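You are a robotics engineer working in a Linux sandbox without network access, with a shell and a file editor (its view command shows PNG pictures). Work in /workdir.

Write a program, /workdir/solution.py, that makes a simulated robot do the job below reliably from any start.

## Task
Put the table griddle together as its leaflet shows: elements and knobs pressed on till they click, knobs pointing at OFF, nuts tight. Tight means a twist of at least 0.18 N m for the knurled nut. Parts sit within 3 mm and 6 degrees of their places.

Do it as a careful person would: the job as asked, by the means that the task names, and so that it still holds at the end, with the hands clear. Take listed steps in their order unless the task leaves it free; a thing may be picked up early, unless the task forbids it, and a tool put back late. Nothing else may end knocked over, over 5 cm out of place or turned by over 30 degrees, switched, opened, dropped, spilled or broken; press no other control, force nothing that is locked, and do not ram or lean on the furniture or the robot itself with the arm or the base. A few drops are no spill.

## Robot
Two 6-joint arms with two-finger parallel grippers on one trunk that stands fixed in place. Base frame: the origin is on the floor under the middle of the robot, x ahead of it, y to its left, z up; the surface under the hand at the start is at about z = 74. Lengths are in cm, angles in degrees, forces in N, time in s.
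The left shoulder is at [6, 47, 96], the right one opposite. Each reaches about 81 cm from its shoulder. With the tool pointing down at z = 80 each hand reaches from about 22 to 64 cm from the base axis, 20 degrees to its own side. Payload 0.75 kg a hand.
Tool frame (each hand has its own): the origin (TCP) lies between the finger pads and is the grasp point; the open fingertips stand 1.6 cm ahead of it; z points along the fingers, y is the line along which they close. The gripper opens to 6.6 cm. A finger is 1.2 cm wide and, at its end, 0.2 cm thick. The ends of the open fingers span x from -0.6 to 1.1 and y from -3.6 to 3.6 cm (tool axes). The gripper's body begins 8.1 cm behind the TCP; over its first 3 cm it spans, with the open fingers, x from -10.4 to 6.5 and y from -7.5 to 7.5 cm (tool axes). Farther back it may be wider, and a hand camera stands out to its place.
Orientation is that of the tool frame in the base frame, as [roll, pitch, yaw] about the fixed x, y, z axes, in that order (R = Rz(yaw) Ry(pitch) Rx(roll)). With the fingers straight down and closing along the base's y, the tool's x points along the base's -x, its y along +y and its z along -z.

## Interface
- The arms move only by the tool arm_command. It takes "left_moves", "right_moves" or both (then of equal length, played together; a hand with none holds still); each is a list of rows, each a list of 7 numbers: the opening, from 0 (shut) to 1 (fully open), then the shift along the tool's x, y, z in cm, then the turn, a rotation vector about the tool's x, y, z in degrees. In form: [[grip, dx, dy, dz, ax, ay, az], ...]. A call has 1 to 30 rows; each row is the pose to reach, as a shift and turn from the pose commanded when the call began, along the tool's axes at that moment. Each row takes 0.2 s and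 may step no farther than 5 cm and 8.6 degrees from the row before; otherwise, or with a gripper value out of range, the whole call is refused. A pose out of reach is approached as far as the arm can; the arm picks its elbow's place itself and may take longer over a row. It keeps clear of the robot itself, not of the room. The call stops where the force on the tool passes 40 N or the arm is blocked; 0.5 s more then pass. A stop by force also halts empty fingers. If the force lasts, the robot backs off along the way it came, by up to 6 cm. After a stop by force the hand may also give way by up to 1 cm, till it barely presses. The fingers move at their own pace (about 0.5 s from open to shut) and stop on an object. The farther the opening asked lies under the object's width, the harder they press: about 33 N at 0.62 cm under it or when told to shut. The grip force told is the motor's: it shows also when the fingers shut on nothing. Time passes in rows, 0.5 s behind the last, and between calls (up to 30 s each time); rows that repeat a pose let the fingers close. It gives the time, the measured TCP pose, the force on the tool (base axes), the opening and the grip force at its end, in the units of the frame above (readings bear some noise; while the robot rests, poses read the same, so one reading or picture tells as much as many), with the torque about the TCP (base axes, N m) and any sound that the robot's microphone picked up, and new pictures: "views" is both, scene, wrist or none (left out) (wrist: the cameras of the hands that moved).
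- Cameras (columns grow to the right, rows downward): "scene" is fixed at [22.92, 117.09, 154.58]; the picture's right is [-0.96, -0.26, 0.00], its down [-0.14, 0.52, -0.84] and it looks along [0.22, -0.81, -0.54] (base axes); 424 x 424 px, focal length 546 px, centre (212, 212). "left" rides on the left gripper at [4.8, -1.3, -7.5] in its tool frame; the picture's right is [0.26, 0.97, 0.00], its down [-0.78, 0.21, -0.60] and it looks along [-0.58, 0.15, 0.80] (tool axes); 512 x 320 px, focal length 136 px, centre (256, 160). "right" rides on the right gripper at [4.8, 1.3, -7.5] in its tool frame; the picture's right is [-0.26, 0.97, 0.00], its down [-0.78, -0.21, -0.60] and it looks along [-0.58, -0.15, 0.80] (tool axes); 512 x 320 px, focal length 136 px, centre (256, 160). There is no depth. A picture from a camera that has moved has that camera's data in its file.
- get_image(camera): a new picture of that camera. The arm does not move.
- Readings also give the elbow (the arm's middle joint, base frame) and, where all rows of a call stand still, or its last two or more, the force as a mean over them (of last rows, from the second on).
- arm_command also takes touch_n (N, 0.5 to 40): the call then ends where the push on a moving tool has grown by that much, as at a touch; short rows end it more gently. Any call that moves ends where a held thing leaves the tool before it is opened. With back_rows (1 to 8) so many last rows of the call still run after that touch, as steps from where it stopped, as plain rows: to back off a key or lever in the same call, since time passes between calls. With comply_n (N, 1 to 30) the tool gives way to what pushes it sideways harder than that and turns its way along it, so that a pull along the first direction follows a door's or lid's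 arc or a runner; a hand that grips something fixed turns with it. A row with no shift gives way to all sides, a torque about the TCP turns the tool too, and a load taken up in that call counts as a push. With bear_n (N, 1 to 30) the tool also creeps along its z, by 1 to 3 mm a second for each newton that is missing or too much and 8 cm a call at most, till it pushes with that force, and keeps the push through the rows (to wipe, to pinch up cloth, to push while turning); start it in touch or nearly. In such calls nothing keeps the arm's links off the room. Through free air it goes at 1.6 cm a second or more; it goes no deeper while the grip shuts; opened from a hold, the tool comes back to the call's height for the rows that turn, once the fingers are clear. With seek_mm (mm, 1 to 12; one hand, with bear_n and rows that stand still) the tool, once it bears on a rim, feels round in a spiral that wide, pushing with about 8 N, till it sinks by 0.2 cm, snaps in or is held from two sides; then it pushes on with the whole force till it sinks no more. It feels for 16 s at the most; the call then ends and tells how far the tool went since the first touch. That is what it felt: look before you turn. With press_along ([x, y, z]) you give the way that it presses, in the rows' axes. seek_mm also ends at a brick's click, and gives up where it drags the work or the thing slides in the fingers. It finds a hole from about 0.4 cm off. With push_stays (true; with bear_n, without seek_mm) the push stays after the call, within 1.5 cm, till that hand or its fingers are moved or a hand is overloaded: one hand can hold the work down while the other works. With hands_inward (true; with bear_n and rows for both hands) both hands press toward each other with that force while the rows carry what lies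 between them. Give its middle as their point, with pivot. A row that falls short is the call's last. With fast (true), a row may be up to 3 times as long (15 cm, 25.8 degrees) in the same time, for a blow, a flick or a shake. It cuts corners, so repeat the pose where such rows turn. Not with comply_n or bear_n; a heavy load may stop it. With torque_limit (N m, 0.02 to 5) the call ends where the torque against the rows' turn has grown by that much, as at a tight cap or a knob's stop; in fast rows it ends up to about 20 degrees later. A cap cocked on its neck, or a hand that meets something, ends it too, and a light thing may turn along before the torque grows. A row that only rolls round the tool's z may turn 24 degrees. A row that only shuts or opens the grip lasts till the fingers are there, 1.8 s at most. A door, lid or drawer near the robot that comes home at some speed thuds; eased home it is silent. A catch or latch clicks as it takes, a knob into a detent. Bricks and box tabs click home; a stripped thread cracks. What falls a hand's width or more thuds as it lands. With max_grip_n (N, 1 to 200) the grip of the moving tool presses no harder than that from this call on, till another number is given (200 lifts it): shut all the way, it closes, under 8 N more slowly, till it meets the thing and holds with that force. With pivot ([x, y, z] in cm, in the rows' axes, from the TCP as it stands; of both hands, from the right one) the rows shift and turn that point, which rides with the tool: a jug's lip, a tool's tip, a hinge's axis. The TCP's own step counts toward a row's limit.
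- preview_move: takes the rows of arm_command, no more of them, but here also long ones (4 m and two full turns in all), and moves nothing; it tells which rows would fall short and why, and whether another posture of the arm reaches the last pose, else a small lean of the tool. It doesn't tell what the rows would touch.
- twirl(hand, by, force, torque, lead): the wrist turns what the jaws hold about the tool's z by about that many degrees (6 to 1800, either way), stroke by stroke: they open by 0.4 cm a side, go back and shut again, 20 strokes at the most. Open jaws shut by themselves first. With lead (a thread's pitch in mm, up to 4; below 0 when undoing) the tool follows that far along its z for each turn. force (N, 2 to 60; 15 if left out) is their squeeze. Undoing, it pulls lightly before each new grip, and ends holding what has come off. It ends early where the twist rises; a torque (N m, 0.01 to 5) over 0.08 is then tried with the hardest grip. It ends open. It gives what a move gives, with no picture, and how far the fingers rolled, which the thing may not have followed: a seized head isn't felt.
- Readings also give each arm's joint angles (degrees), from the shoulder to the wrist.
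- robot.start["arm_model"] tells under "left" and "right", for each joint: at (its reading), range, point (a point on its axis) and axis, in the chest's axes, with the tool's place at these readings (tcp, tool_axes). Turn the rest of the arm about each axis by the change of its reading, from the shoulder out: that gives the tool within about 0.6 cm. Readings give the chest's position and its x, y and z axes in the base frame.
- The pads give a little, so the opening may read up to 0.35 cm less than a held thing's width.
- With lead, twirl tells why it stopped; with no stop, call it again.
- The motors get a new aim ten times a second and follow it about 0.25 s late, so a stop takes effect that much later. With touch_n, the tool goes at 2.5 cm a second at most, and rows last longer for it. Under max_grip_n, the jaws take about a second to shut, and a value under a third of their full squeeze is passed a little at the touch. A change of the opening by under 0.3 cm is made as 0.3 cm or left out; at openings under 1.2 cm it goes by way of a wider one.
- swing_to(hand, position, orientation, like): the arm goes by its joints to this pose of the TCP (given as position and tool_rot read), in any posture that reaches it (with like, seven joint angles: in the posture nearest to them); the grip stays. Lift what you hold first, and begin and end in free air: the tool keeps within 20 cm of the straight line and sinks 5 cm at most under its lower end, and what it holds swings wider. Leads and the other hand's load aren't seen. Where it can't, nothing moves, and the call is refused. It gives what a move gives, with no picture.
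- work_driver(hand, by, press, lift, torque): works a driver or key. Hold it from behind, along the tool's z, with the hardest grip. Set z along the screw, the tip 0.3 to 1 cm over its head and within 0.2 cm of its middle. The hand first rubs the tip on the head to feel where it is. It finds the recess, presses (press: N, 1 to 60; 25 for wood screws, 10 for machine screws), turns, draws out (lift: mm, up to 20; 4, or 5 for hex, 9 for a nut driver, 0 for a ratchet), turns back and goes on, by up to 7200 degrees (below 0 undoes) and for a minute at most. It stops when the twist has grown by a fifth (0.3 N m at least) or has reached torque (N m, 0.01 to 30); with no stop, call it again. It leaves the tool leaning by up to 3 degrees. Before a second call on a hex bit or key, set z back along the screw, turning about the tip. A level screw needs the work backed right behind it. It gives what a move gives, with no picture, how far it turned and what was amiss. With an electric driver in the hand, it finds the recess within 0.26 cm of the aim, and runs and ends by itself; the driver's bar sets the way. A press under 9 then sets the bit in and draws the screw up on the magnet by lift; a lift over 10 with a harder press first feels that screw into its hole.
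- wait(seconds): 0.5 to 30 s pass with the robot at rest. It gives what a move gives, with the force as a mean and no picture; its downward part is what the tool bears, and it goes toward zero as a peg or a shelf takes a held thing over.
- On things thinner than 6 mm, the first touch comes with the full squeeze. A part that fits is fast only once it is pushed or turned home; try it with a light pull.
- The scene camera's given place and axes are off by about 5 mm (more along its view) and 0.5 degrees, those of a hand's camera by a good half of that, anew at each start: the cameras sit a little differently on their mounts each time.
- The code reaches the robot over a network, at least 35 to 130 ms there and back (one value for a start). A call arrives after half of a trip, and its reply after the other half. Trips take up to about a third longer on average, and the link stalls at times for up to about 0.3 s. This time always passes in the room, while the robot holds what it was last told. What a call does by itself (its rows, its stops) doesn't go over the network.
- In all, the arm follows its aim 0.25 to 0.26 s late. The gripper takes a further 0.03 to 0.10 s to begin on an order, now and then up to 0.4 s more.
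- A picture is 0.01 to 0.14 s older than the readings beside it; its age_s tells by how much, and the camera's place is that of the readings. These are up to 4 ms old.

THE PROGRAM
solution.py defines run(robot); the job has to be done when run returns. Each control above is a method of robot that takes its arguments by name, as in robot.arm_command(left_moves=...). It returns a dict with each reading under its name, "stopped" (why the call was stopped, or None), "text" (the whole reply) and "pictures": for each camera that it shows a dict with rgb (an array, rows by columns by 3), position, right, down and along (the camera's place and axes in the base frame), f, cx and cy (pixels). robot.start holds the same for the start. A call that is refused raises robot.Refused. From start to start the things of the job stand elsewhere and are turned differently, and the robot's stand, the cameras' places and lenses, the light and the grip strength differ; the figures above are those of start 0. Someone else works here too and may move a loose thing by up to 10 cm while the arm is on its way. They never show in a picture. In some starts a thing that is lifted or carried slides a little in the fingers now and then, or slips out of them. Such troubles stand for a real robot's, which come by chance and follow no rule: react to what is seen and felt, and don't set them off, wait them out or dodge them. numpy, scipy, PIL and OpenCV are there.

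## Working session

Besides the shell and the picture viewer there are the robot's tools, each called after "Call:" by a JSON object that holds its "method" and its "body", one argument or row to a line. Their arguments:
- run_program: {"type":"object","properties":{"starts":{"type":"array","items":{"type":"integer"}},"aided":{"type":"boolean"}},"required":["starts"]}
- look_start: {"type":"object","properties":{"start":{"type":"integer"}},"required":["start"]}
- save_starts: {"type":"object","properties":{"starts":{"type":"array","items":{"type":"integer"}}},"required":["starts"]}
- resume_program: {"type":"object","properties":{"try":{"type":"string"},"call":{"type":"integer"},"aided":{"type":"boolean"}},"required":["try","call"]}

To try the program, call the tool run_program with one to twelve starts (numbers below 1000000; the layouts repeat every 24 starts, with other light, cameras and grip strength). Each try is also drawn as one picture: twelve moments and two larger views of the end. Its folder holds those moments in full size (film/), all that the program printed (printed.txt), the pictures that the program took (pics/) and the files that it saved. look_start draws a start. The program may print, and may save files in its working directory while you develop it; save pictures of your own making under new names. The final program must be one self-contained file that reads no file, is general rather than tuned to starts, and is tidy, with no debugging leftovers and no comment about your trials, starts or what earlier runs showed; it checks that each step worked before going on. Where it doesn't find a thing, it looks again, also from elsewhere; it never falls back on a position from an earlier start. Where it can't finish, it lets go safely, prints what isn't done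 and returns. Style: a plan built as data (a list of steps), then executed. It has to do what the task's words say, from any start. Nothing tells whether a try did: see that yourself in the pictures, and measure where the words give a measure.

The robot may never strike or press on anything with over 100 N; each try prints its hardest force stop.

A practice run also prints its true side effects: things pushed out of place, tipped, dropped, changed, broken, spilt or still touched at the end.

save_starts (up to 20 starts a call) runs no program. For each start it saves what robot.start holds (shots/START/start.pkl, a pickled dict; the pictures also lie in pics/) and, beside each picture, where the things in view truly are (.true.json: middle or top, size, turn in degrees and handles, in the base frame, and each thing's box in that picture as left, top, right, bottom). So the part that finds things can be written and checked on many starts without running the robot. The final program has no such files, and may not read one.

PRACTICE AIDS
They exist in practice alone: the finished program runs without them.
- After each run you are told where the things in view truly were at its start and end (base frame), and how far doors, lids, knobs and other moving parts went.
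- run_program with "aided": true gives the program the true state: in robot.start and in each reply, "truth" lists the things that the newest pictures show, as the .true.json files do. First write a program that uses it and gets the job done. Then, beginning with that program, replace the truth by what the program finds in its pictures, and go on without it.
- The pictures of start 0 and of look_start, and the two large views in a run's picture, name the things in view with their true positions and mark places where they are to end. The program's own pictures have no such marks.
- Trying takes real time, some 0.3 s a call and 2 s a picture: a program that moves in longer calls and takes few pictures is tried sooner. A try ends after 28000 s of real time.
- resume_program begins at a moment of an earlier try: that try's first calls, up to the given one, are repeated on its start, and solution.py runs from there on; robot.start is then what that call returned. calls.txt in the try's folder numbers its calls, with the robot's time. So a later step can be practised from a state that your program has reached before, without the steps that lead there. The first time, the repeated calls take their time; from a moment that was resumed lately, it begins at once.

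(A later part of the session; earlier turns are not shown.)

```bash
cd /workdir/dev; ls; wc -l src/*; cat t.py; cat ed.py; cat build.py
```

```text
aims.py
ba0.py
base0.py
basefit.py
bf0.pkl
bf1.pkl
bf2.pkl
bf2.py
bf3.py
build.py
cams0.pkl
cams1.pkl
checks.py
data.py
det.py
det2.py
det3.py
det4.py
det_24.pkl
det_6.pkl
e.py
e1.py
ed.py
err1.py
err2.py
film.py
fing.pkl
fing.py
fing2.pkl
fing2.py
fr1.py
fr2.py
fr3.py
gba.py
kin0.py
lag.npy
lagfit.py
lg.sh
lib.py
mkworlds.py
o1
o2
parts2.py
parts_ba.py
path.py
pba.py
pecks.py
plantest.py
pt.sh
pushsim.py
rack_ba.py
rec.py
refit.py
show.py
src
src_bak1
src_bak2
src_bak3
stats.py
t.py
t1.py
t2.py
t3.py
t4.py
t5.py
t9.py
t_a.py
tr.sh
w
where.py
x_block.py
x_body.py
x_dith.py
x_fix.py
x_nut.py
x_s.py
x_servo.py
x_stair.py
x_survey.py
   104 src/a_geometry.py
   110 src/b_shape.py
    67 src/c_hand.py
   159 src/c_parts.py
   334 src/d_vision.py
   111 src/e_kinematics.py
   282 src/f_arm.py
   135 src/g_kinds.py
   203 src/h_world.py
   211 src/i_planner.py
   224 src/j_survey.py
   279 src/k_skills.py
   485 src/l_fitter.py
    55 src/m_plan.py
  2759 total
from lib import *
LOGLEVEL=2
F=restore('/workdir/runs/035_start67/state_12.pkl')[0];P=pics('035_start67',F,(542,544,546,548,790));W=F.world
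th=[t for t in W.loose('side handle') if t.pose[0,3]<45][0];th.pose=shift(41,11,83);th.posture=None;th.home=th.pose
seq=[P[542],P[544],None,P[546],P[548]]+[P[542],P[544],None]*3
F.view=lambda *a:seq.pop(0)
t=time.process_time();F.find_again(th);print(time.process_time()-t)
seat=shift(-STUD,MIDDLE,BRACKET)
th2,c=F.choose([th],F.goal('side handle',seat));print(c.cost,c.arm.hand,c.grip.slack,c.spot is not None,tilt_of(th.pose@c.grip.pose),time.process_time()-t)
F=restore('/workdir/runs/035_start69/state_3.pkl')[0];P=pics('035_start69',F,(291,293,295,297,299,301));W=F.world
th=W.loose('ceramic rest')[0];seat=shift(BAY,-1.59,FLOOR);F.shows(P[293],W.base,ROUGH);th.pose=th.home=W.base.pose@seat;th.posture=None
seq=[P[293],P[295],P[297]];F.view=lambda *a:seq.pop(0)
t=time.process_time();F.find_again(th);W.settle()
th2,c=F.choose([th],F.goal(th.name,seat));print(c.cost,c.arm.hand,c.grip.slack,c.spot is not None,tilt_of(th.pose@c.grip.pose),time.process_time()-t)
def sub(f,a,b):
    f='/workdir/dev/src/'+f.removesuffix('.py')+'.py';s=open(f).read(); assert s.count(a)==1,(f,a,s.count(a)); open(f,'w').write(s.replace(a,b))
def cut(f,a,z,b):
    """replace from the start of a up to (not including) z; z None: to the end"""
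    f='/workdir/dev/src/'+f.removesuffix('.py')+'.py';s=open(f).read(); assert s.count(a)==1,(f,a,s.count(a)); i=s.index(a);j=s.index(z,i+1) if z else len(s);open(f,'w').write(s[:i]+b+s[j:])
"""build.py: dev build with logging; build.py final: tidy build; build.py x.py: dev build + experiment"""
import sys,glob,re
src='\n\n'.join(open(f).read() for f in sorted(glob.glob('/workdir/dev/src/[a-z]_*.py')))
if sys.argv[1:]==['final']: src=''.join(l for l in src.splitlines(True) if not l.rstrip().endswith('#D'))
else: src+='\n\n'+open('/workdir/dev/rec.py').read()+''.join('\n'+(open(a).read() if a.endswith('.py') else a+'\n') for a in sys.argv[1:])
compile(src,'s','exec');open('/workdir/solution.py','w').write(src);print(src.count('\n'),'lines')
```

```bash
cd /workdir/dev; cat src/g_kinds.py src/i_planner.py
```

```text
# --------------------------------------------------------------------------------------
# The kinds of things: how each is recognised, gripped and fitted.
# --------------------------------------------------------------------------------------

ANY = (-9, 9)
SLACK, TIGHT = 1.3, 0.6  # how much wider than a thing the fingers open: as a rule, and where room is short


@dataclass
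class Grip:
    """The tool's pose in a thing's frame. A skewed grip turns the thing square as it closes."""
    pose: np.ndarray
    width: float
    cost: float = 0.0
    skew: float = 0.0
    up: np.ndarray = field(default_factory=UP.copy)
    slack: float = SLACK

    def square(self):
        point = carry(self.pose, BITE)
        return Grip(shift(*point) @ turn(*-self.skew * self.up) @ shift(*-point) @ self.pose, self.width)

    @property
    def opening(self):
        angle = abs(self.skew) * RAD
        return min(self.width / np.cos(angle) + 2.2 * np.tan(angle) + self.slack, OPEN)


@dataclass(eq=False)
class Kind:
    shape: Shape
    period: float = 360.0       # the turn after which it looks the same; 0 if it is round
    sure: float = 0.55          # a fit of this quality leaves no doubt
    tints: tuple = (ANY,) * 3   # the ranges of its tint
    bites: tuple = ()           # x, y, height of the fingertips, yaw, width, cost
    lean: float = 48.0          # how far the tool may lean in a grip
    entry: float = 0.0          # how far above its seat it first meets the base
    play: float = 0.08          # how far off it may be and still go in
    rim: float = 0.0            # how far above its seat the fingertips have to stay
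    fixing: str = "lay"         # lay, slot, click or screw
    leeway: float = 0.33        # how far off its seat a picture may show it
    bulk: float = 1.0           # how hard it is to find a spot to set it down
    snug: tuple = ()            # a force that squares it against a wall of its seat
    rub: tuple = ()             # a force that slides it along its seat, in case one end lies on the rim
    pats: tuple = ()            # like the bites, for pressing it home with the fingertips
    toppled: tuple = ()         # the postures in which it may lie after a fall, with their bites, if any

    @property
    def bed(self):
        """How far it has to sink at its seat's mouth to show that it is going in."""
        return 0.33 if self.fixing == "screw" else min(0.7 * self.entry, 0.62)

    def yaws(self):
        return np.arange(0, 360, self.period or 20)

    def drop(self, grip_pose):
        """How far above its seat the fingers have to let go of it."""
        return max(self.rim - carry(grip_pose, TIPS)[:, 2].min(), 0)

    def postures(self):
        return [np.eye(4)] + [posture for posture, _ in self.toppled]

    def grips(self, skews=(0,), posture=0):
        """The grips for one of its postures."""
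        grips, is_round = [], not self.period and not posture
        for (x, y, height, yaw, width, cost), side, lean, skew in itertools.product(
                self.toppled[posture - 1][1] if posture else self.bites, self.yaws() if is_round else (0, 180),
                np.arange(-self.lean, self.lean + 1, 6), (0,) if is_round else skews):
            bite = BITE * (0.2 if self.fixing == "screw" else 1, 1, 1)
            pose = flat_pose(x, y, 0, yaw + side + skew) @ turn(y=lean) @ DOWN @ shift(*-bite)
            pose = inverse(self.postures()[posture]) @ raised(pose, height - carry(pose, TIPS)[:, 2].min())
            grips.append(Grip(pose, width, cost + (lean / 24) ** 2 + abs(skew) / 6, skew, self.postures()[posture][2, :3]))
        return grips


def on_side(middle, height, yaw=0):
    """The posture of a thing that lies with its top toward x. Middle is how far up it the origin is put."""
    return shift(-middle, 0, height / 2) @ turn(y=90) @ turn(z=yaw)


def rest_shape():
    shape = slab_shape(3.5, 0.7, 1.17, step=0.2)
    shape.samples[shape.samples[:, 2] > 1.16, 7] = LIT
    return shape


def plate_kind(ribbed):
    return Kind(plate_shape(ribbed), 360, 0.58, ((-9, -0.1), ANY, ANY),
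                [(0, -5.69, 0.95, 0, 0.6, 0)], 42, DECK - LEDGE, bulk=6, snug=(0, -6, 0))


def guard_kind(half):
    return Kind(guard_shape(half), 180, 0.5, lean=36, entry=DECK - GROOVE, fixing="slot", leeway=1.2, bulk=20,
                bites=[(x, 0, 4.6, 0, 0.27, abs(x) / 4) for x in (0, -3, 3)])


KINDS = {
    "base": Kind(base_shape()),
    "leaflet": Kind(leaflet_shape(), bulk=20),
    "rack": Kind(rack_shape(), 360, 0.47, bulk=20),
    "flat plate": plate_kind(False),
    "ribbed plate": plate_kind(True),
    "heating element": Kind(element_shape(), 360, 0.62, ((-9, 0), ANY, ANY),
                            [(0, 0.1, 0.45, 90, 3.6, 0)], 42, 0.65, 0.06, fixing="click", bulk=6,
                            pats=[(0, 0, 1.47, yaw, 0, 0) for yaw in (0, 45, 90, 135)]),
    "side handle": Kind(slab_shape(1.7, 4.8, 1.4, DARK, (-3.2, 0, 3.2)), 180, 0.56,
                        ((-9, -0.2), (0.12, 9), ANY),
                        [(0, y, 0.75, 90, 3.4, abs(y)) for y in (0, -2.5, 2.5)], 48, 2.5, 0.06, 1.45,
                        pats=[(0, 0, 1.4, 0, 4.0, 0), (0, 0, 1.4, 90, 2.0, 3)], toppled=[(on_side(0.7, 3.4), [])]),
    "grease cup": Kind(cup_shape(), 180, 0.56, ((-9, -0.2), ANY, ANY),
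                       [(0, 0, 1.75, 0, 3.4, 0.7), (0, 0, 1.75, 90, 5.2, 0)], 42, DECK - WELL,
                       toppled=[(on_side(1.4, 3.4, 90), [(0.9, 0, 1.2, 0, 5.2, 0)]),
                                (on_side(1.4, 5.2), [(0.9, 0, 2.1, 0, 3.4, 0)])]),
    "pin block": Kind(slab_shape(1.38, 3.2, 2.1, EITHER, (-2, 2), DARK), 180, 0.6,
                      ((-0.4, 0.5), (0.1, 9), (0.15, 9)),
                      [(0, y, 0.9, 90, 2.76, abs(y) / 2) for y in (0, -1.5, 1.5)]),
    "ceramic rest": Kind(rest_shape(), 180, 0.6, ((0.12, 9), (-0.12, 0.12), (-0.15, 0.15)),
                         [(x, 0, 0.65, 0, 1.4, abs(x) / 2) for x in (0, -2, 2)], 48, 0.6, 0.12, 0.62,
                         leeway=0.28, bulk=1.5, rub=(5, 0, 0), toppled=[(on_side(0.585, 1.4, 90), [])]),
    "knob": Kind(knob_shape(), 360, 0.53, ((-9, -0.3), ANY, ANY),
                 [(0, 0, 1.2, 90, 0.9, 0), (0, 0, 1.2, 0, 3.13, 0.7)], 42, 0.9, 0.06, fixing="click",
                 pats=[(0, 0, 2.35, 90, 0, 0)]),
    "lock pin": Kind(pin_shape(), 0, 0.57, (ANY, ANY, (0.2, 9)),
                     [(0, 0, 2.05, 0, 1.56, 0)], 48, 1.7, rim=1.75,
                     toppled=[(on_side(2.6, 1.56), [(0, 0, 0.2, 0, 1.56, 0)])]),
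    "knurled nut": Kind(nut_shape(), 0, 0.52, (ANY, (-0.2, 0.2), (-0.25, 0.25)),
                        [(0, 0, 0.35, 0, 2.54, 0)], 48, 1.1, 0.06, fixing="screw",
                        toppled=[(on_side(0.65, 2.5), [(0.35, 0, 0.45, 0, 2.54, 0)])]),
    "short guard": guard_kind(6.0),
    "long guard": guard_kind(12.5),
}

# What the table holds besides the base and the guards in their rack; one plate is ribbed.
INVENTORY = {"rack": 1, "flat plate": 2, "heating element": 2, "side handle": 2, "grease cup": 1,
             "pin block": 1, "ceramic rest": 2, "knob": 3, "lock pin": 2, "knurled nut": 2}
# --------------------------------------------------------------------------------------
# Choosing arms, grips and places. Costs are infinite where something can't be done.
# --------------------------------------------------------------------------------------

SKEWS = (0, -14, 14, -28, 28, -42, 42, -55, 55)
HOP_COST, SLIDE_COST = 5.0, 5.0


@dataclass
class Choice:
    """A way to take a thing: straight to its goal, or first to a spot on the way."""
    cost: float = np.inf
    arm: Arm = None
    grip: Grip = None
    spot: np.ndarray = None


def reach_costs(arm, tools):
    farther = tools.copy()
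    farther[..., :3, 3] += 0.4 * unit((tools[..., :3, 3] - SHOULDERS[arm.hand]) * LEVEL)
    joints = arm.joints_at(farther)
    margin = np.minimum(joint_margin(joints), arm.margin(raised(tools, 5)))
    margin[tools[..., 2, 2] > -0.55] = 0
    near = (margin > 0) & (tools[..., 0, 3] - 12 * tools[..., 0, 2] < 32)
    margin[near] = np.minimum(margin[near], 12 * (trunk_gap(arm.hand, joints[near]) - 0.9))
    cost = 4 * np.exp(-np.abs(margin) / 5) + (joints[..., 5] / 220) ** 2
    for pose in arm.mishaps:
        cost += 3 * (np.abs((tools - pose) * (5, 5, 5, 0.5)).max(axis=(-1, -2)) < 1)
    return np.where(margin > 0, cost, np.inf)


def crowding(relief, tools, opening, give):
    """How much the fingers are hemmed in. Give is how deep they may seem to reach into something."""
    inside, near, close = (relief.depth(tools, finger_points(opening), margin) for margin in (-0.25, 0.25, 1.0))
    blocked = (inside > give) | (relief.depth(tools, BODY_POINTS, 1.0) > -0.5)
    return np.where(blocked, np.inf, 4 * np.clip(near, 0, 2) + np.clip(close, 0, 2))


def grip_costs(arm, poses, grips, relief=None, seated=False):
    """What each grip costs with the thing at each pose. At a seat, the fingers hardly open."""
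    tools = np.asarray(poses)[:, None] @ np.array([grip.pose for grip in grips])
    costs = reach_costs(arm, tools)
    openings = np.array([grip.width + 0.2 if seated else grip.opening for grip in grips])
    for opening in set(openings) if relief else ():
        chosen = np.isfinite(costs) & (openings == opening)
        costs[chosen] += crowding(relief, tools[chosen], opening, 0.3 * seated) * (0.15 if seated else 1.0)
    return costs


class Goal:
    """Where a thing is to go, and what each arm's grips cost there."""

    def __init__(self, arms, kind, pose, relief, yaws=None):
        self.relief, self.options = relief, {}
        grips = [grip for grip in kind.grips() if kind.fixing != "screw" or grip.pose[2, 2] < -0.999]
        self.poses = np.array([raised(pose, kind.drop(grips[0].pose)) @ turn(z=yaw) for yaw in yaws or kind.yaws()])
        upright = len(grips)
        if kind.fixing != "screw":
            grips += [grip for posture in range(len(kind.toppled)) for grip in kind.grips(posture=posture + 1)]
        for arm in arms:
            costs = grip_costs(arm, self.poses, grips, relief, True).min(axis=0)
            costs += [grip.cost for grip in grips]
            best = [k for rank, k in enumerate(np.argsort(costs))
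                    if np.isfinite(costs[k]) and (rank < 40 or k >= upright)]
            if best:
                self.options[arm] = [grips[k] for k in best], costs[best]

    def from_poses(self, poses, relief):
        """The best choice for taking the thing here from each of some poses."""
        choices = [Choice()] * len(poses)
        for arm, (grips, there) in self.options.items():
            for k, costs in enumerate(grip_costs(arm, poses, grips, relief) + there):
                if costs.min() < choices[k].cost:
                    choices[k] = Choice(costs.min(), arm, grips[costs.argmin()])
        return choices


def free_spots(world, thing, relief, posture):
    """Poses at which a thing can be set down: on the table, or on the flat plate once it is in."""
    rng = np.random.default_rng(0)
    outline = carry(posture, thing.kind.shape.samples[::2, :3]) * LEVEL
    spots = np.array([flat_pose(x, y, TABLE, rng.uniform(0, 360))
                      for x in np.arange(23, 72, 1.2) for y in np.arange(-56, 56, 1.2)])
    spots = spots[world.in_work_area(carry(spots, outline), 1.8).all(axis=1)
                  & (relief.depth(spots, outline, 2.25) < 0.05)]
    flat, ribbed = (world.named(name)[0] for name in ("flat plate", "ribbed plate"))
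    if flat.seat is not None:
        upper = np.array([flat.pose @ flat_pose(x, y, DECK - LEDGE, rng.uniform(0, 360))
                          for x in np.arange(-5, 5.1, 0.25) for y in np.arange(-3, 4.1, 0.7)])
        spots = np.concatenate([spots, upper[~ribbed.covers(carry(upper, outline), 0).any(axis=1)
                                             & (relief.depth(upper, outline, 1.0) < 0.5)]])
    return spots @ posture


def choose_hop(arms, world, thing, goal, ghosts=()):
    """The best way to set a thing down where it is easier to take on. Ghosts keep places free."""
    present = world.relief(thing)
    future = Relief([other for other in world.things if other is not thing] + list(ghosts))
    grips, best = thing.kind.grips(SKEWS, thing.lie), Choice()
    if thing.home is not None:
        grips += [replace(grip, pose=shift(*higher * grip.up) @ grip.pose, cost=grip.cost + 8 + 10 * higher, slack=TIGHT)
                  for grip in grips if not grip.skew for higher in (0, 0.25)]
    places = np.concatenate([free_spots(world, thing, future, thing.kind.postures()[k]) for k in {0, thing.lie}])
    for arm in arms:
        here = grip_costs(arm, [thing.pose], grips, present)[0] + [grip.cost for grip in grips]
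        usable = [k for k in np.argsort(here) if here[k] < here.min() + 8]
        usable = usable[:10] + usable[10::len(usable) // 40 + 1]
        spots = places
        for relief in (None, future) if usable and len(spots) else ():
            onward = np.array([choice.cost for choice in goal.from_poses(spots, relief)])
            apart = np.linalg.norm(spots[:, :2, 3] - goal.poses[0, :2, 3], axis=1)
            way = np.linalg.norm(spots[:, :2, 3] - thing.pose[:2, 3], axis=1)
            onward = np.minimum(onward, 30 + 0.3 * apart) + 0.015 * (way + apart)
            costs = grip_costs(arm, spots, [grips[k].square() for k in usable], relief)
            costs += here[usable] + onward[:, None]
            spot, grip = np.unravel_index(costs.argmin(), costs.shape)
            if relief and costs.min() + HOP_COST < best.cost:
                best = Choice(costs.min() + HOP_COST, arm, grips[usable[grip]], spots[spot])
            spots = spots[np.argsort(costs.min(axis=1))[:60]]
    return best


def slide_path(start, end, step=2.5):
    """Poses of the base on its way over the table; its ends move by a step at most."""
    swing, way = wrap(yaw_of(end) - yaw_of(start)), (end - start)[:2, 3]
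    count = int((norm(way) + abs(swing) * RAD * 14) / step) + 1
    return [flat_pose(*(start[:2, 3] + part * way), start[2, 3], yaw_of(start) + part * swing)
            for part in np.linspace(0, 1, count + 1)[1:]]


def in_the_way(world, end):
    """The things that the base would hit, or leave no room to grip, on its way to a pose."""
    backs = np.array([inverse(pose) for pose in slide_path(world.base.pose, end, 4)])
    body = np.array([(14.1, 9.85, 0), (17.55, 4.75, MIDDLE)])
    found = []
    for thing in world.things[1:]:
        if thing.seat is not None or norm((thing.pose - end)[:2, 3]) > 42:
            continue
        checks = [(carry(backs @ thing.pose, thing.kind.shape.samples[::4, :3]), 1.2)]
        for x, y, _, yaw, width, _ in thing.kind.bites[:1] if thing.home is None else ():
            fingers = np.outer((-0.5, 0.5), (0, width if thing.kind.period else 0, 0))
            checks.append((carry(backs[-1] @ thing.pose @ flat_pose(x, y, 0, yaw), fingers), 2.9))
        if any(((np.abs(points[..., :1]) < body[:, 0] + margin)
                & (np.abs(points[..., 1:2] - body[:, 2]) < body[:, 1] + margin)).any() for points, margin in checks):
            found.append(thing)
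    return found


@cache
def stands(facing):
    """A grid of poses for the base, near the robot."""
    return np.array([flat_pose(x, y, TABLE, 90 * facing + yaw) for x in np.arange(33, 52, 1.2)
                     for y in np.arange(-12, 9, 1.5) for yaw in range(-30, 31, 5)])


@dataclass(eq=False)
class Seat:
    """Where a part belongs, in the base's frame."""
    name: str
    pose: np.ndarray

    @cache
    def grips(self):
        """The easy grips for which there is room at the seat."""
        kind, base = KINDS[self.name], Thing("base", shift(50, 0, TABLE))
        grips = [grip for grip in kind.grips() if grip.cost < (0.01 if kind.fixing == "screw" else 3.5)]
        tools = np.array([raised(base.pose @ self.pose @ grip.pose, kind.drop(grip.pose)) for grip in grips])
        room = np.isfinite(crowding(Relief([base]), tools, grips[0].width + 0.2, 0.3))
        return list(itertools.compress(grips, room))[::1 if kind.period else 3]

    def reach(self, arm, poses):
        """What it costs an arm to get here, with the base at each of some poses."""
        return (grip_costs(arm, poses @ self.pose, self.grips()) + [grip.cost for grip in self.grips()]).min(axis=1)

    @cache
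    def reach_at_stands(self, arm, facing):
        return self.reach(arm, stands(facing))

    def costs(self, arms, world, facing):
        """What it costs to bring a part here with the base where it is, and at each of the stands."""
        by_arm = []
        for arm in arms:
            away = min(norm((thing.pose[:3, 3] - SHOULDERS[arm.hand])[:2]) for thing in world.loose(self.name))
            by_arm.append(np.r_[self.reach(arm, world.base.pose[None]), self.reach_at_stands(arm, facing)]
                          + (away > 68) * KINDS[self.name].bulk * HOP_COST)
        return np.minimum(np.min(by_arm, axis=0), 200)


def work_poses(arms, world, stages):
    """Where the base could stand for the first stage, and where for the last: the best first, no two alike."""
    facing, corners = np.sign(world.base.pose[1, 0]), [(x, y, 0) for x in (-14.1, 14.1) for y in (-9.85, 9.85)]
    poses = np.r_[[world.base.pose], stands(facing)]
    usable = np.r_[True, world.in_work_area(carry(poses[1:], corners), 0.5).all(axis=1)]
    poses = poses[usable]
    costs, *earlier = (sum(seat.costs(arms, world, facing)[usable] for seat in seats) for seats in stages[::-1])
    last = costs.argmin()
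    for slides, more in enumerate(earlier, 1):
        costs = more + np.minimum(costs, costs.min() + SLIDE_COST * slides)
    costs[1:] += SLIDE_COST
    waiting, given = [(costs[0], 0, [])], []
    for k in 1 + np.argsort(costs[1:]):
        while waiting and waiting[0][0] <= costs[k]:
            cost, best, bulky = heapq.heappop(waiting)
            ends = carry(poses[best], corners)
            if not any(bulky == other and np.abs(ends - there).max() < 4 for there, other in given):
                given.append((ends, bulky))
                note(1, "work pose", poses[best][:2, 3], yaw_of(poses[best]), cost, costs[best], costs.min(), costs[0])  #D
                yield poses[best], poses[last if stages[1:] else best]
        things = in_the_way(world, poses[k])
        heapq.heappush(waiting, (costs[k] + sum(0.6 * thing.kind.bulk ** 2 for thing in things), k,
                                 [thing for thing in things if thing.kind.bulk > 2]))
```

```bash
cd /workdir/dev; cat src/k_skills.py; cat src/m_plan.py; cat rec.py
```

```text
# --------------------------------------------------------------------------------------
# Handling the things.
# --------------------------------------------------------------------------------------

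ROUGH = spread(0.6, 0.6, 0.2, 0.4, 0.4, 6)
FINE = spread(0.15, 0.15, 0.12, 0.4, 0.4, 1.5)
ASTRAY = spread(0.4, 0.4, 0.3, 4, 4, 4)
IN_HAND = spread(0.1, 0.05, 0.08, 0.7, 1.8, 1.0)
SLID = spread(0.55, 0.06, 0.4, 1.0, 8, 1.2)


class Handler(Surveyor):
    """Picks things up and sets them down."""

    def shows(self, picture, thing, doubt):
        """Whether a picture shows a thing near its pose; if so, the pose is updated from it."""
        fit = self.world.fit(picture, thing, doubt, thing.resting_pose)
        _pose, thing.pose = thing.pose, thing.resting_pose; logfit(self, picture, thing, doubt, fit); thing.pose = _pose  #D
        seen = fit.quality > thing.kind.sure - 0.08
        if seen:
            self.world.put(thing, picture.pose @ fit.pose)
        return seen

    def measure(self, picture, thing, doubt):
        if not self.shows(picture, thing, doubt):
            raise Missing(thing)

    def measure_load(self, arm, picture):
        """Updates how the thing in a hand lies between the fingers; it may have slid."""
        thing, bite = arm.load, inverse(arm.gripped) @ shift(*BITE)
        if arm.width < EMPTY:
            raise Trouble(f"the {thing.name} slipped out of the fingers")
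        thing.pose = arm.pose @ arm.gripped
        clamped = np.diag([1, 1, 1, 0.03, 1, 0.03]) if thing.kind.fixing == "slot" else 1
        near, far = (self.world.fit(picture, thing, moved_spread(bite, doubt * clamped)) for doubt in (IN_HAND, SLID))
        change = to_twist(inverse(near.pose @ bite) @ far.pose @ bite)
        slid = (far.quality > max(near.quality + 0.1, thing.kind.sure) and far.surprise < 3.8
                and change @ np.linalg.solve(IN_HAND, change) > 9)
        if far.quality > near.quality + 0.07: note(1, "SLID", slid, near.quality, far.quality, far.surprise, change)  #D
        fit = far if slid else near
        logfit(self, picture, thing, moved_spread(bite, SLID if slid else IN_HAND), fit)  #D
        if fit.quality > thing.kind.sure - 0.12 and fit.surprise < 3.8:
            arm.held = inverse(arm.pose) @ picture.pose @ fit.pose
        if slid:
            arm.gripped = arm.held

    def absent(self, pictures, point, radius):
        """The loose things near a point that the pictures should show, but don't."""
        found = []
        for thing in self.world.things:
            if (thing.posture is not None and thing.kind.bites and "guard" not in thing.name
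                    and norm((thing.pose[:3, 3] - point)[:2]) < radius):
                fits = [self.world.fit(picture, thing, ROUGH) for picture in pictures]
                note(2, "roll call", thing.name, [(round(f.quality, 2), round(float(f.share), 2), round(norm(f.pose[:3, 3]))) for f in fits])  #D
                if max(fit.share for fit in fits) > 0.7 and max(fit.quality for fit in fits) < 0.33:
                    found.append(thing)
        return found

    def pick(self, thing, arm, grip):
        note(0, "pick", thing.name, arm.hand, thing.pose[:3, 3], "lean", 180 - tilt_of(grip.pose), "skew", grip.skew, arm.joints_at(thing.pose @ grip.pose))  #D
        wide = max(grip.opening, 4.5)
        clear = self.lift_needed(arm, thing.pose @ grip.pose, wide, 0.6)
        self.travel(arm, raised(thing.pose @ grip.pose, clear + 3), wide)
        self.measure(arm.picture(), thing, ASTRAY if thing.posture is None else ROUGH)
        arm.mishaps.append(thing.pose @ grip.pose)
        if arm.margin(thing.pose @ grip.pose) < 0:
            raise Trouble(f"the {thing.name} is out of this grip's reach")
        arm.approach(raised(thing.pose @ grip.pose, clear))
        self.measure(arm.picture(), thing, FINE)
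        arm.opening = grip.opening
        arm.arrive(thing.pose @ grip.pose, max(clear - 0.4, 0))
        arm.grip(0)
        note(1, "gripped", arm.width, "of", grip.width, to_twist(inverse(arm.pose) @ thing.pose @ grip.pose))  #D
        if not -0.27 < arm.width - grip.width < (0.9 if grip.skew else 0.45) or arm.width < EMPTY:
            raise Trouble(f"the fingers missed the {thing.name}")
        astray = to_twist(inverse(arm.pose) @ thing.pose @ grip.pose) * (1, 0, 1, 0, 1, 0)
        taken = grip if arm.width > grip.width + 0.15 else grip.square()
        arm.held = arm.gripped = from_twist(astray) @ inverse(taken.pose)
        arm.load, arm.origin, arm.clicked = thing, arm.pose @ arm.held, False
        if thing.home is None:
            thing.home = thing.resting_pose
        thing.seat = thing.posture = None
        arm.move(raised(arm.pose, 2.5), speed=4)
        self.measure_load(arm, arm.picture())
        arm.mishaps.pop()

    def let_go(self, arm, slack=1.2):
        """Stops pushing, opens the fingers and lifts them clear."""
        if arm.load:
            arm.load.pose = arm.pose @ arm.held
        arm.relax()
        arm.grip(arm.width + slack)
        arm.load = None
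        arm.move(raised(arm.pose, self.lift_needed(arm, arm.pose, arm.opening, 1.5)), speed=6)

    def set_down(self, arm, pose):
        thing = arm.load
        note(0, "set down", thing.name, pose[:3, 3], yaw_of(pose))  #D
        self.travel(arm, raised(pose, 3.5) @ inverse(arm.held))
        picture = arm.picture()
        self.measure_load(arm, picture)
        for other in self.absent([picture], pose[:3, 3], 13) if pose is not arm.origin else ():
            raise Missing(other)
        arm.land(pose @ inverse(arm.held), arm.held[:3, 3])
        note(1, "landed", (arm.pose @ arm.held - pose)[:3, 3])  #D
        if (arm.pose @ arm.held - pose)[2, 3] > 0.7:
            arm.mishaps.append(arm.pose)
            if pose is arm.origin:
                arm.origin = None
            raise Occupied(pose[:3, 3])
        self.let_go(arm)
        posture = thing.kind.postures()[thing.lie]
        thing.posture = raised(posture, pose[2, 3] - posture[2, 3] - TABLE)
        arm.grip(OPEN)
        self.measure(arm.picture(), thing, FINE * 4)

    def empty_hands(self):
        """Sets down what the hands hold, where it came from if that can be, and lifts them clear."""
        for arm in self.arms:
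            if arm.load:
                arm.grip(0)
            if arm.load and arm.width > EMPTY:
                arm.move(raised(arm.pose, 3), speed=4)
                self.world.settle()
                relief = self.world.relief(arm.load)
                spots = list(free_spots(self.world, arm.load, relief, arm.load.kind.postures()[arm.load.lie]))
                if (arm.origin is not None and tilt_of(arm.origin) < 5
                        and not self.world.base.covers(arm.origin[:3, 3], 0)):
                    spots = [arm.origin]
                costs = grip_costs(arm, spots, [Grip(inverse(arm.held), arm.width)], relief)[:, 0]
                costs += [0.05 * norm((spot - arm.pose)[:3, 3]) for spot in spots]
                self.set_down(arm, spots[costs.argmin()])
            elif arm.load or self.lift_needed(arm, arm.pose, arm.width, 0.5):
                self.let_go(arm)

    def examine(self, guesses):
        """Looks from nearby at some guesses for one spot, as they are and at a slant; returns the best."""
        looks, results = self.close_looks(max(guesses, key=lambda guess: guess.middle[2])), []
        for guess in guesses:
            slanted = Thing(guess.name, guess.pose, posture=None)
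            results += [(self.world.judge(looks, guess), guess), (self.world.judge_slanted(looks, slanted) - 0.06, slanted)]
        note(1, "examine", [(round(float(q), 2), *t.middle.round(1).tolist(), round(tilt_of(t.pose))) for q, t in results])  #D
        for p in looks: keep("fit", n=p.n, name=guesses[0].name, pose=inverse(p.pose) @ max(results, key=lambda r: r[0])[1].pose)  #D
        return max(results, key=lambda result: result[0])

    def search(self, thing):
        """Looks for a thing around where it was last, and then all over the table."""
        world, point, pictures = self.world, np.r_[thing.pose[:2, 3], TABLE], []
        near, far = sorted(self.arms, key=lambda arm: norm(point - SHOULDERS[arm.hand]))
        levels = (0, FLOOR, BRACKET, DECK) if world.base.covers(point, 8) else (0,)
        postures = [raised(posture, level) for level in levels for posture in thing.kind.postures()]
        world.things.remove(thing)
        try:
            for arm, roll in ((None, 0), (near, None), (far, None), (near, 70), (far, 70)):
                pictures += self.sweep(arm, roll) if arm else filter(
                    None, [self.view(near, point + max(levels) / 2 * UP, 24, roll) for roll in (-50, 50)])
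                view = TopView(pictures)
                found = [entry for posture in postures if pictures for entry in world.candidates(view, thing.name, 1, posture)]
                guesses = [guess for quality, guess in sorted(found, key=lambda entry: -entry[0]) if quality > 0.28]
                for _ in range(3):
                    nearby = [guess for guess in guesses if norm((guess.middle - guesses[0].middle)[:2]) < 3]
                    guesses = [guess for guess in guesses if guess not in nearby]
                    quality, best = self.examine(nearby) if nearby else (0, None)
                    if quality > thing.kind.sure:
                        thing.pose, thing.posture = best.pose, best.posture
                        note(0, "FOUND", thing.name, thing.pose[:3, 3], tilt_of(thing.pose), "slanted" if thing.posture is None else "")  #D
                        return
            raise Impasse(f"the {thing.name} was not found again")
        finally:
            world.things.append(thing)

    def tip_over(self, thing):
        """Tips a thing that stands on a narrow side with a fingertip, so that it lies flat again."""
        heights = carry(thing.pose, thing.kind.shape.samples[:, :3])[:, 2]
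        grips = Kind(None, bites=[(0, 0, heights.max() - 0.5, 90, 0, 0)], lean=30).grips()
        relief, bearing, options = self.world.relief(thing), np.arctan2(*thing.pose[1::-1, 2]) / RAD, []
        for arm, yaw in itertools.product(self.arms, (bearing, bearing + 180)):
            ends = np.array([flat_pose(*thing.middle[:2], 0, yaw) @ shift(x) for x in (-1.8, 1.4)])
            costs = grip_costs(arm, ends, grips, relief).sum(axis=0) + [grip.cost for grip in grips]
            options.append((costs.min(), arm, ends @ grips[costs.argmin()].pose))
        cost, arm, ends = min(options, key=lambda option: option[0])
        note(0, "TIP OVER", thing.name, cost, arm.hand)  #D
        if np.isinf(cost):
            raise Impasse(f"the {thing.name} stands on its side where it can't be tipped back")
        ends = inverse(thing.pose) @ ends
        self.travel(arm, raised(thing.pose @ ends[0], 3), 0.1)
        self.measure(arm.picture(), thing, ROUGH)
        arm.approach(thing.pose @ ends[0], clear=1.5)
        arm.move(thing.pose @ ends[1], speed=3)
        arm.move(raised(arm.pose, 4))

    def find_again(self, thing):
        """Finds out where a thing is now."""
        world = self.world
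        if thing is world.base:
            world.put(thing, self.find_base(thing.pose[:3, 3]))
            for picture in self.overview(thing.pose[:3, 3]):
                self.measure(picture, thing, ROUGH * 4)
        elif thing.posture is None and world.base.covers(thing.pose[:3, 3], 1):
            if world.judge_slanted(self.close_looks(thing), thing) < thing.kind.sure + 0.04:
                self.search(thing)
            else: note(0, "FOUND at once", thing.name, thing.pose[:3, 3], tilt_of(thing.pose))  #D
        elif "guard" in thing.name:
            rack = world.named("rack")[0]
            before = inverse(rack.pose)
            self.search(rack)
            for other in world.things:
                if "guard" in other.name and other.seat is None:
                    other.pose, other.posture = rack.pose @ before @ other.pose, shift(z=RACK_FLOOR)
        else:
            self.search(thing)
        if thing.lie and not thing.kind.grips(posture=thing.lie):
            self.tip_over(thing)
            raise Missing(thing)

    def review(self, point):
        """Looks over the things around a point, and finds those again that have been moved."""
        for thing in self.absent(self.overview(point), point, 32):
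            self.find_again(thing)

    def persist(self, action, choose):
        """Repeats an action on what is chosen for it, until it reports that it is done."""
        doubtful, occupied = [], []
        for _ in range(12):
            try:
                while doubtful:
                    self.empty_hands()
                    self.find_again(doubtful[-1])
                    doubtful.pop()
                while occupied:
                    self.review(occupied.pop())
                self.world.settle()
                thing, choice = choose()
                doubtful = [thing]
                if action(thing, choice):
                    return
                doubtful = []
            except Impasse:
                raise
            except Trouble as trouble:
                note(0, "TROUBLE", trouble)  #D
                print("Trying again:", trouble)
                if isinstance(trouble, Missing) and trouble.thing not in doubtful:
                    doubtful.append(trouble.thing)
                if isinstance(trouble, Occupied):
                    occupied = [trouble.point]
        raise Impasse("it did not work in several tries")

    def choose(self, things, goal):
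        """Of some things, the one to take to a goal, and how. Bulky ones near the robot go first."""
        things = [thing for thing in things if thing.posture is None] or things
        options = [(thing, goal.from_poses([thing.pose], self.world.relief(thing))[0]) for thing in things]
        least = min([costs[0] for _, costs in goal.options.values()], default=np.inf)
        if min(choice.cost for _, choice in options) > least + HOP_COST and "guard" not in things[0].name:
            options += [(thing, choose_hop(self.arms, self.world, thing, goal)) for thing in things]
        note(1, "choose", least, [(round(float(c.cost), 1), c.arm and c.arm.hand) for _, c in options])  #D
        thing, choice = min(options, key=lambda pair: pair[1].cost + 0.03 * pair[0].kind.bulk * pair[0].pose[0, 3])
        if not choice.arm or not goal.options:
            raise Impasse(f"no grip takes the {thing.name} to its place")
        return thing, choice

    def hop(self, thing, choice):
        self.pick(thing, choice.arm, choice.grip)
        self.set_down(choice.arm, choice.spot)
        return True

    def bring(self, things, make_goal, finish):
        """Takes one of some things to a goal, by way of other spots where it must."""
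        def action(thing, choice):
            if choice.spot is not None:
                return not self.hop(thing, choice)
            self.pick(thing, choice.arm, choice.grip)
            goal = make_goal()
            twin = grip_costs(choice.arm, goal.poses, [choice.grip], goal.relief, True).argmin()
            choice.arm.mishaps.append(goal.poses[twin] @ choice.grip.pose)
            finish(choice.arm, turn(z=thing.kind.yaws()[twin]))
            choice.arm.mishaps.pop()
            return True
        self.persist(action, lambda: self.choose(things, make_goal()))
# --------------------------------------------------------------------------------------
# The plan: the leaflet's steps in their order, each part with its seat in the base's frame.
# --------------------------------------------------------------------------------------


def make_plan(base):
    """The steps of the job. Between its stages the base may be drawn to where room has come free."""
    left, right = sides = np.sign(base.pose[1, 0]) * np.array([1, -1])
    stages = [
        [Seat("ceramic rest", shift(side * BAY, -1.59, FLOOR)) for side in sides]
        + [Seat("heating element", shift(right * BAY, 5.155, SOCKET))],
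        [Seat("heating element", shift(left * BAY, 5.155, SOCKET))],
        [Seat("ribbed plate", shift(-6.33, MIDDLE, LEDGE)), Seat("flat plate", shift(6.33, MIDDLE, LEDGE))]
        + [Seat("lock pin", shift(side * 6.32, 7.56, 4.1)) for side in sides]
        + [Seat("side handle", shift(side * STUD, MIDDLE, BRACKET)) for side in sides]
        + [Seat("knurled nut", shift(side * STUD, MIDDLE, DECK)) for side in sides]
        + [Seat("short guard", flat_pose(side * 13.355, MIDDLE, GROOVE, 90)) for side in sides]
        + [Seat("long guard", shift(0, 9.105, GROOVE)), Seat("grease cup", shift(9.99, -7.045, WELL))]
        + [Seat("knob", shift(x, y, 5.95)) for x, y in SPINDLES]]
    plan = []
    for k, seats in enumerate(stages):
        plan.append(("draw the base within reach", Fitter.draw_base, (stages[k:],)))
        plan += [(f"fit a {seat.name}", Fitter.fit, (seat.name, seat.pose)) for seat in seats]
    return plan + [("push the base back", Fitter.return_base, ()),
                   ("put the pin block back", Fitter.return_block, ())]


def run(robot):
    robot = Rec(robot)  #D
    if "RESUME" in globals(): Fitter.__init__ = Fitter.survey = lambda *a: None  #D
    fitter = Fitter(robot)
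    plan = [("the whole job", None, ())]
    fitter, done = resume(robot, RESUME) if "RESUME" in globals() else (fitter, 1)  #D
    try:
        fitter.survey()
        plan = make_plan(fitter.world.base)
        del plan[:done - 1]  #D
        while plan:
            checkpoint(fitter, 25 - len(plan))  #D
            if 25 - len(plan) == globals().get("LAST"): return  #D
            _, action, arguments = plan[0]
            action = bench_step(action)  #D
            action(fitter, *arguments)
            plan.pop(0)
        note(0, "== all done, cpu", _time.process_time())  #D
    except (Trouble, robot.Refused) as trouble:
        print(f"Stopped, because {trouble}. Not done:", "; ".join(step[0] for step in plan))
        note(0, "STOPPED", trouble)  #D
        with suppress(Trouble, robot.Refused):
            fitter.empty_hands()
    for arm in fitter.arms:
        with suppress(Trouble, robot.Refused):
            if arm.load:
                fitter.let_go(arm)
            fitter.park(arm)
import pickle as _pk, time as _time, traceback as _tb, os as _os
np.set_printoptions(precision=2,suppress=True,linewidth=250)
_R=[]
class Rec:
    """records calls; pictures go to the stream as PNG"""
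    def __init__(s,robot,n=0):
        s._r=robot;s.start=robot.start;s.Refused=robot.Refused;s._f=open('calls.pkl','wb');s._n=n;s._log('start',{},robot.start);s.clock=0;s._t=open('log.txt','w');_R[:]=[s]
    def _log(s,n,k,r):
        r=dict(r,n=s._n);r['pictures']={c:dict(p,rgb=cv2.imencode('.png',np.asarray(p['rgb']))[1]) for c,p in (r.get('pictures') or {}).items()}
        _pk.dump((n,k,r),s._f);s._f.flush()
    def __reduce__(s): return (int,())
    def __getattr__(s,n):
        if n.startswith('__'): raise AttributeError(n)
        def f(**k):
            try: r=getattr(s._r,n)(**k)
            except Exception as e: s._n+=1;note(0,'REFUSED',n,e);raise
            s._n+=1;s.clock=r.get('clock',s.clock);s._log(n,k,r)
            extra=[l for l in r.get('text','').split('\n') if l.strip() and not l.startswith(('clock','left_','right_','chest','left joints','right joints','stops so far','stopped in'))] if n!='get_image' else []
            if r.get('stopped') or extra: note(1,'SAID',n,r.get('stopped') or '',extra)
            return r
        return f
_quiet=[]
def note(level,*a):
    if _quiet and level: level+=2
    a=[round(float(x),2) if isinstance(x,(float,np.floating)) else x for x in a]
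    if _R: s=_R[0];print(level,f'[{s._n} {s.clock:.0f}s]',*a,file=s._t,flush=True)
    elif level<=globals().get('LOGLEVEL',1): print(*a)
def keep(what,**k):
    if _R: _pk.dump(('data:'+what,k,{'n':_R[0]._n}),_R[0]._f)
class _P(_pk.Pickler):
    def persistent_id(s,o):
        if isinstance(o,type) and globals().get(o.__name__) is o: return o.__name__
class _U(_pk.Unpickler):
    def persistent_load(s,n): return globals()[n]
def checkpoint(worker,step):
    note(0,'== step',step,'cpu',_time.process_time())
    _P(open(f'state_{step}.pkl','wb')).dump((worker,step,_R[0]._n))
def restore(path): return _U(open(path,'rb')).load()
def resume(robot,path):
    w,step,n=restore(path);robot._n=n;w.robot=robot
    for a in w.arms: a.robot=robot;a.read(robot.start) if a.hand+'_position' in robot.start else 0
    return w,step

def logfit(self,picture,thing,doubt,fit):
    note(2, "measure", thing.name, "q", fit.quality, "share", fit.share, "surprise", fit.surprise, to_twist(inverse(thing.pose) @ picture.pose @ fit.pose), "sd", np.sqrt(np.diag(fit.covariance)))
    keep("fit", n=picture.n, name=thing.name, pose=fit.pose, q=fit.quality, expected=inverse(picture.pose) @ thing.pose, doubt=doubt, cam=picture.pose, hand=picture.hand, mount=[a.known.mount for a in self.arms], width=[a.width for a in self.arms], others=[(t.name, t.pose) for t in self.world.things if t is not thing])
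_bench={'rng':None,'done':set()}
def bench_drop(self,arm,pose):
    if 'DROP' not in globals() or 'guard' in arm.load.name or id(arm.load) in _bench['done']: return
    if _bench['rng'] is None: _bench['rng']=np.random.default_rng(int(abs(self.world.corner[1,3])*1000))
    rng=_bench['rng'];route=self.carrying_route(arm,pose)
    over=[k for k,p in enumerate(route) if self.world.base.covers(carry(p@arm.held,arm.load.kind.shape.samples[:,:3]),0).any()]
    if not over or rng.random()>DROP: return
    _bench['done'].add(id(arm.load));k=max(over[int(rng.random()*len(over))],1)
    arm.glide(route[:k+1],10);note(0,'BENCH DROP',arm.load.name,(inverse(self.world.base.pose)@arm.pose@arm.held)[:3,3])
    with suppress(Trouble): arm.grip(arm.width+1.0)
    arm.opening=0
    raise Trouble('dropped')
def bench_step(action):
    if 'DROP' not in globals(): return action
    def f(fitter,*a):
        try: action(fitter,*a)
        except Impasse as e:
            note(0,'BENCH FAIL',e)
            with suppress(Trouble): fitter.empty_hands()
    return f
```

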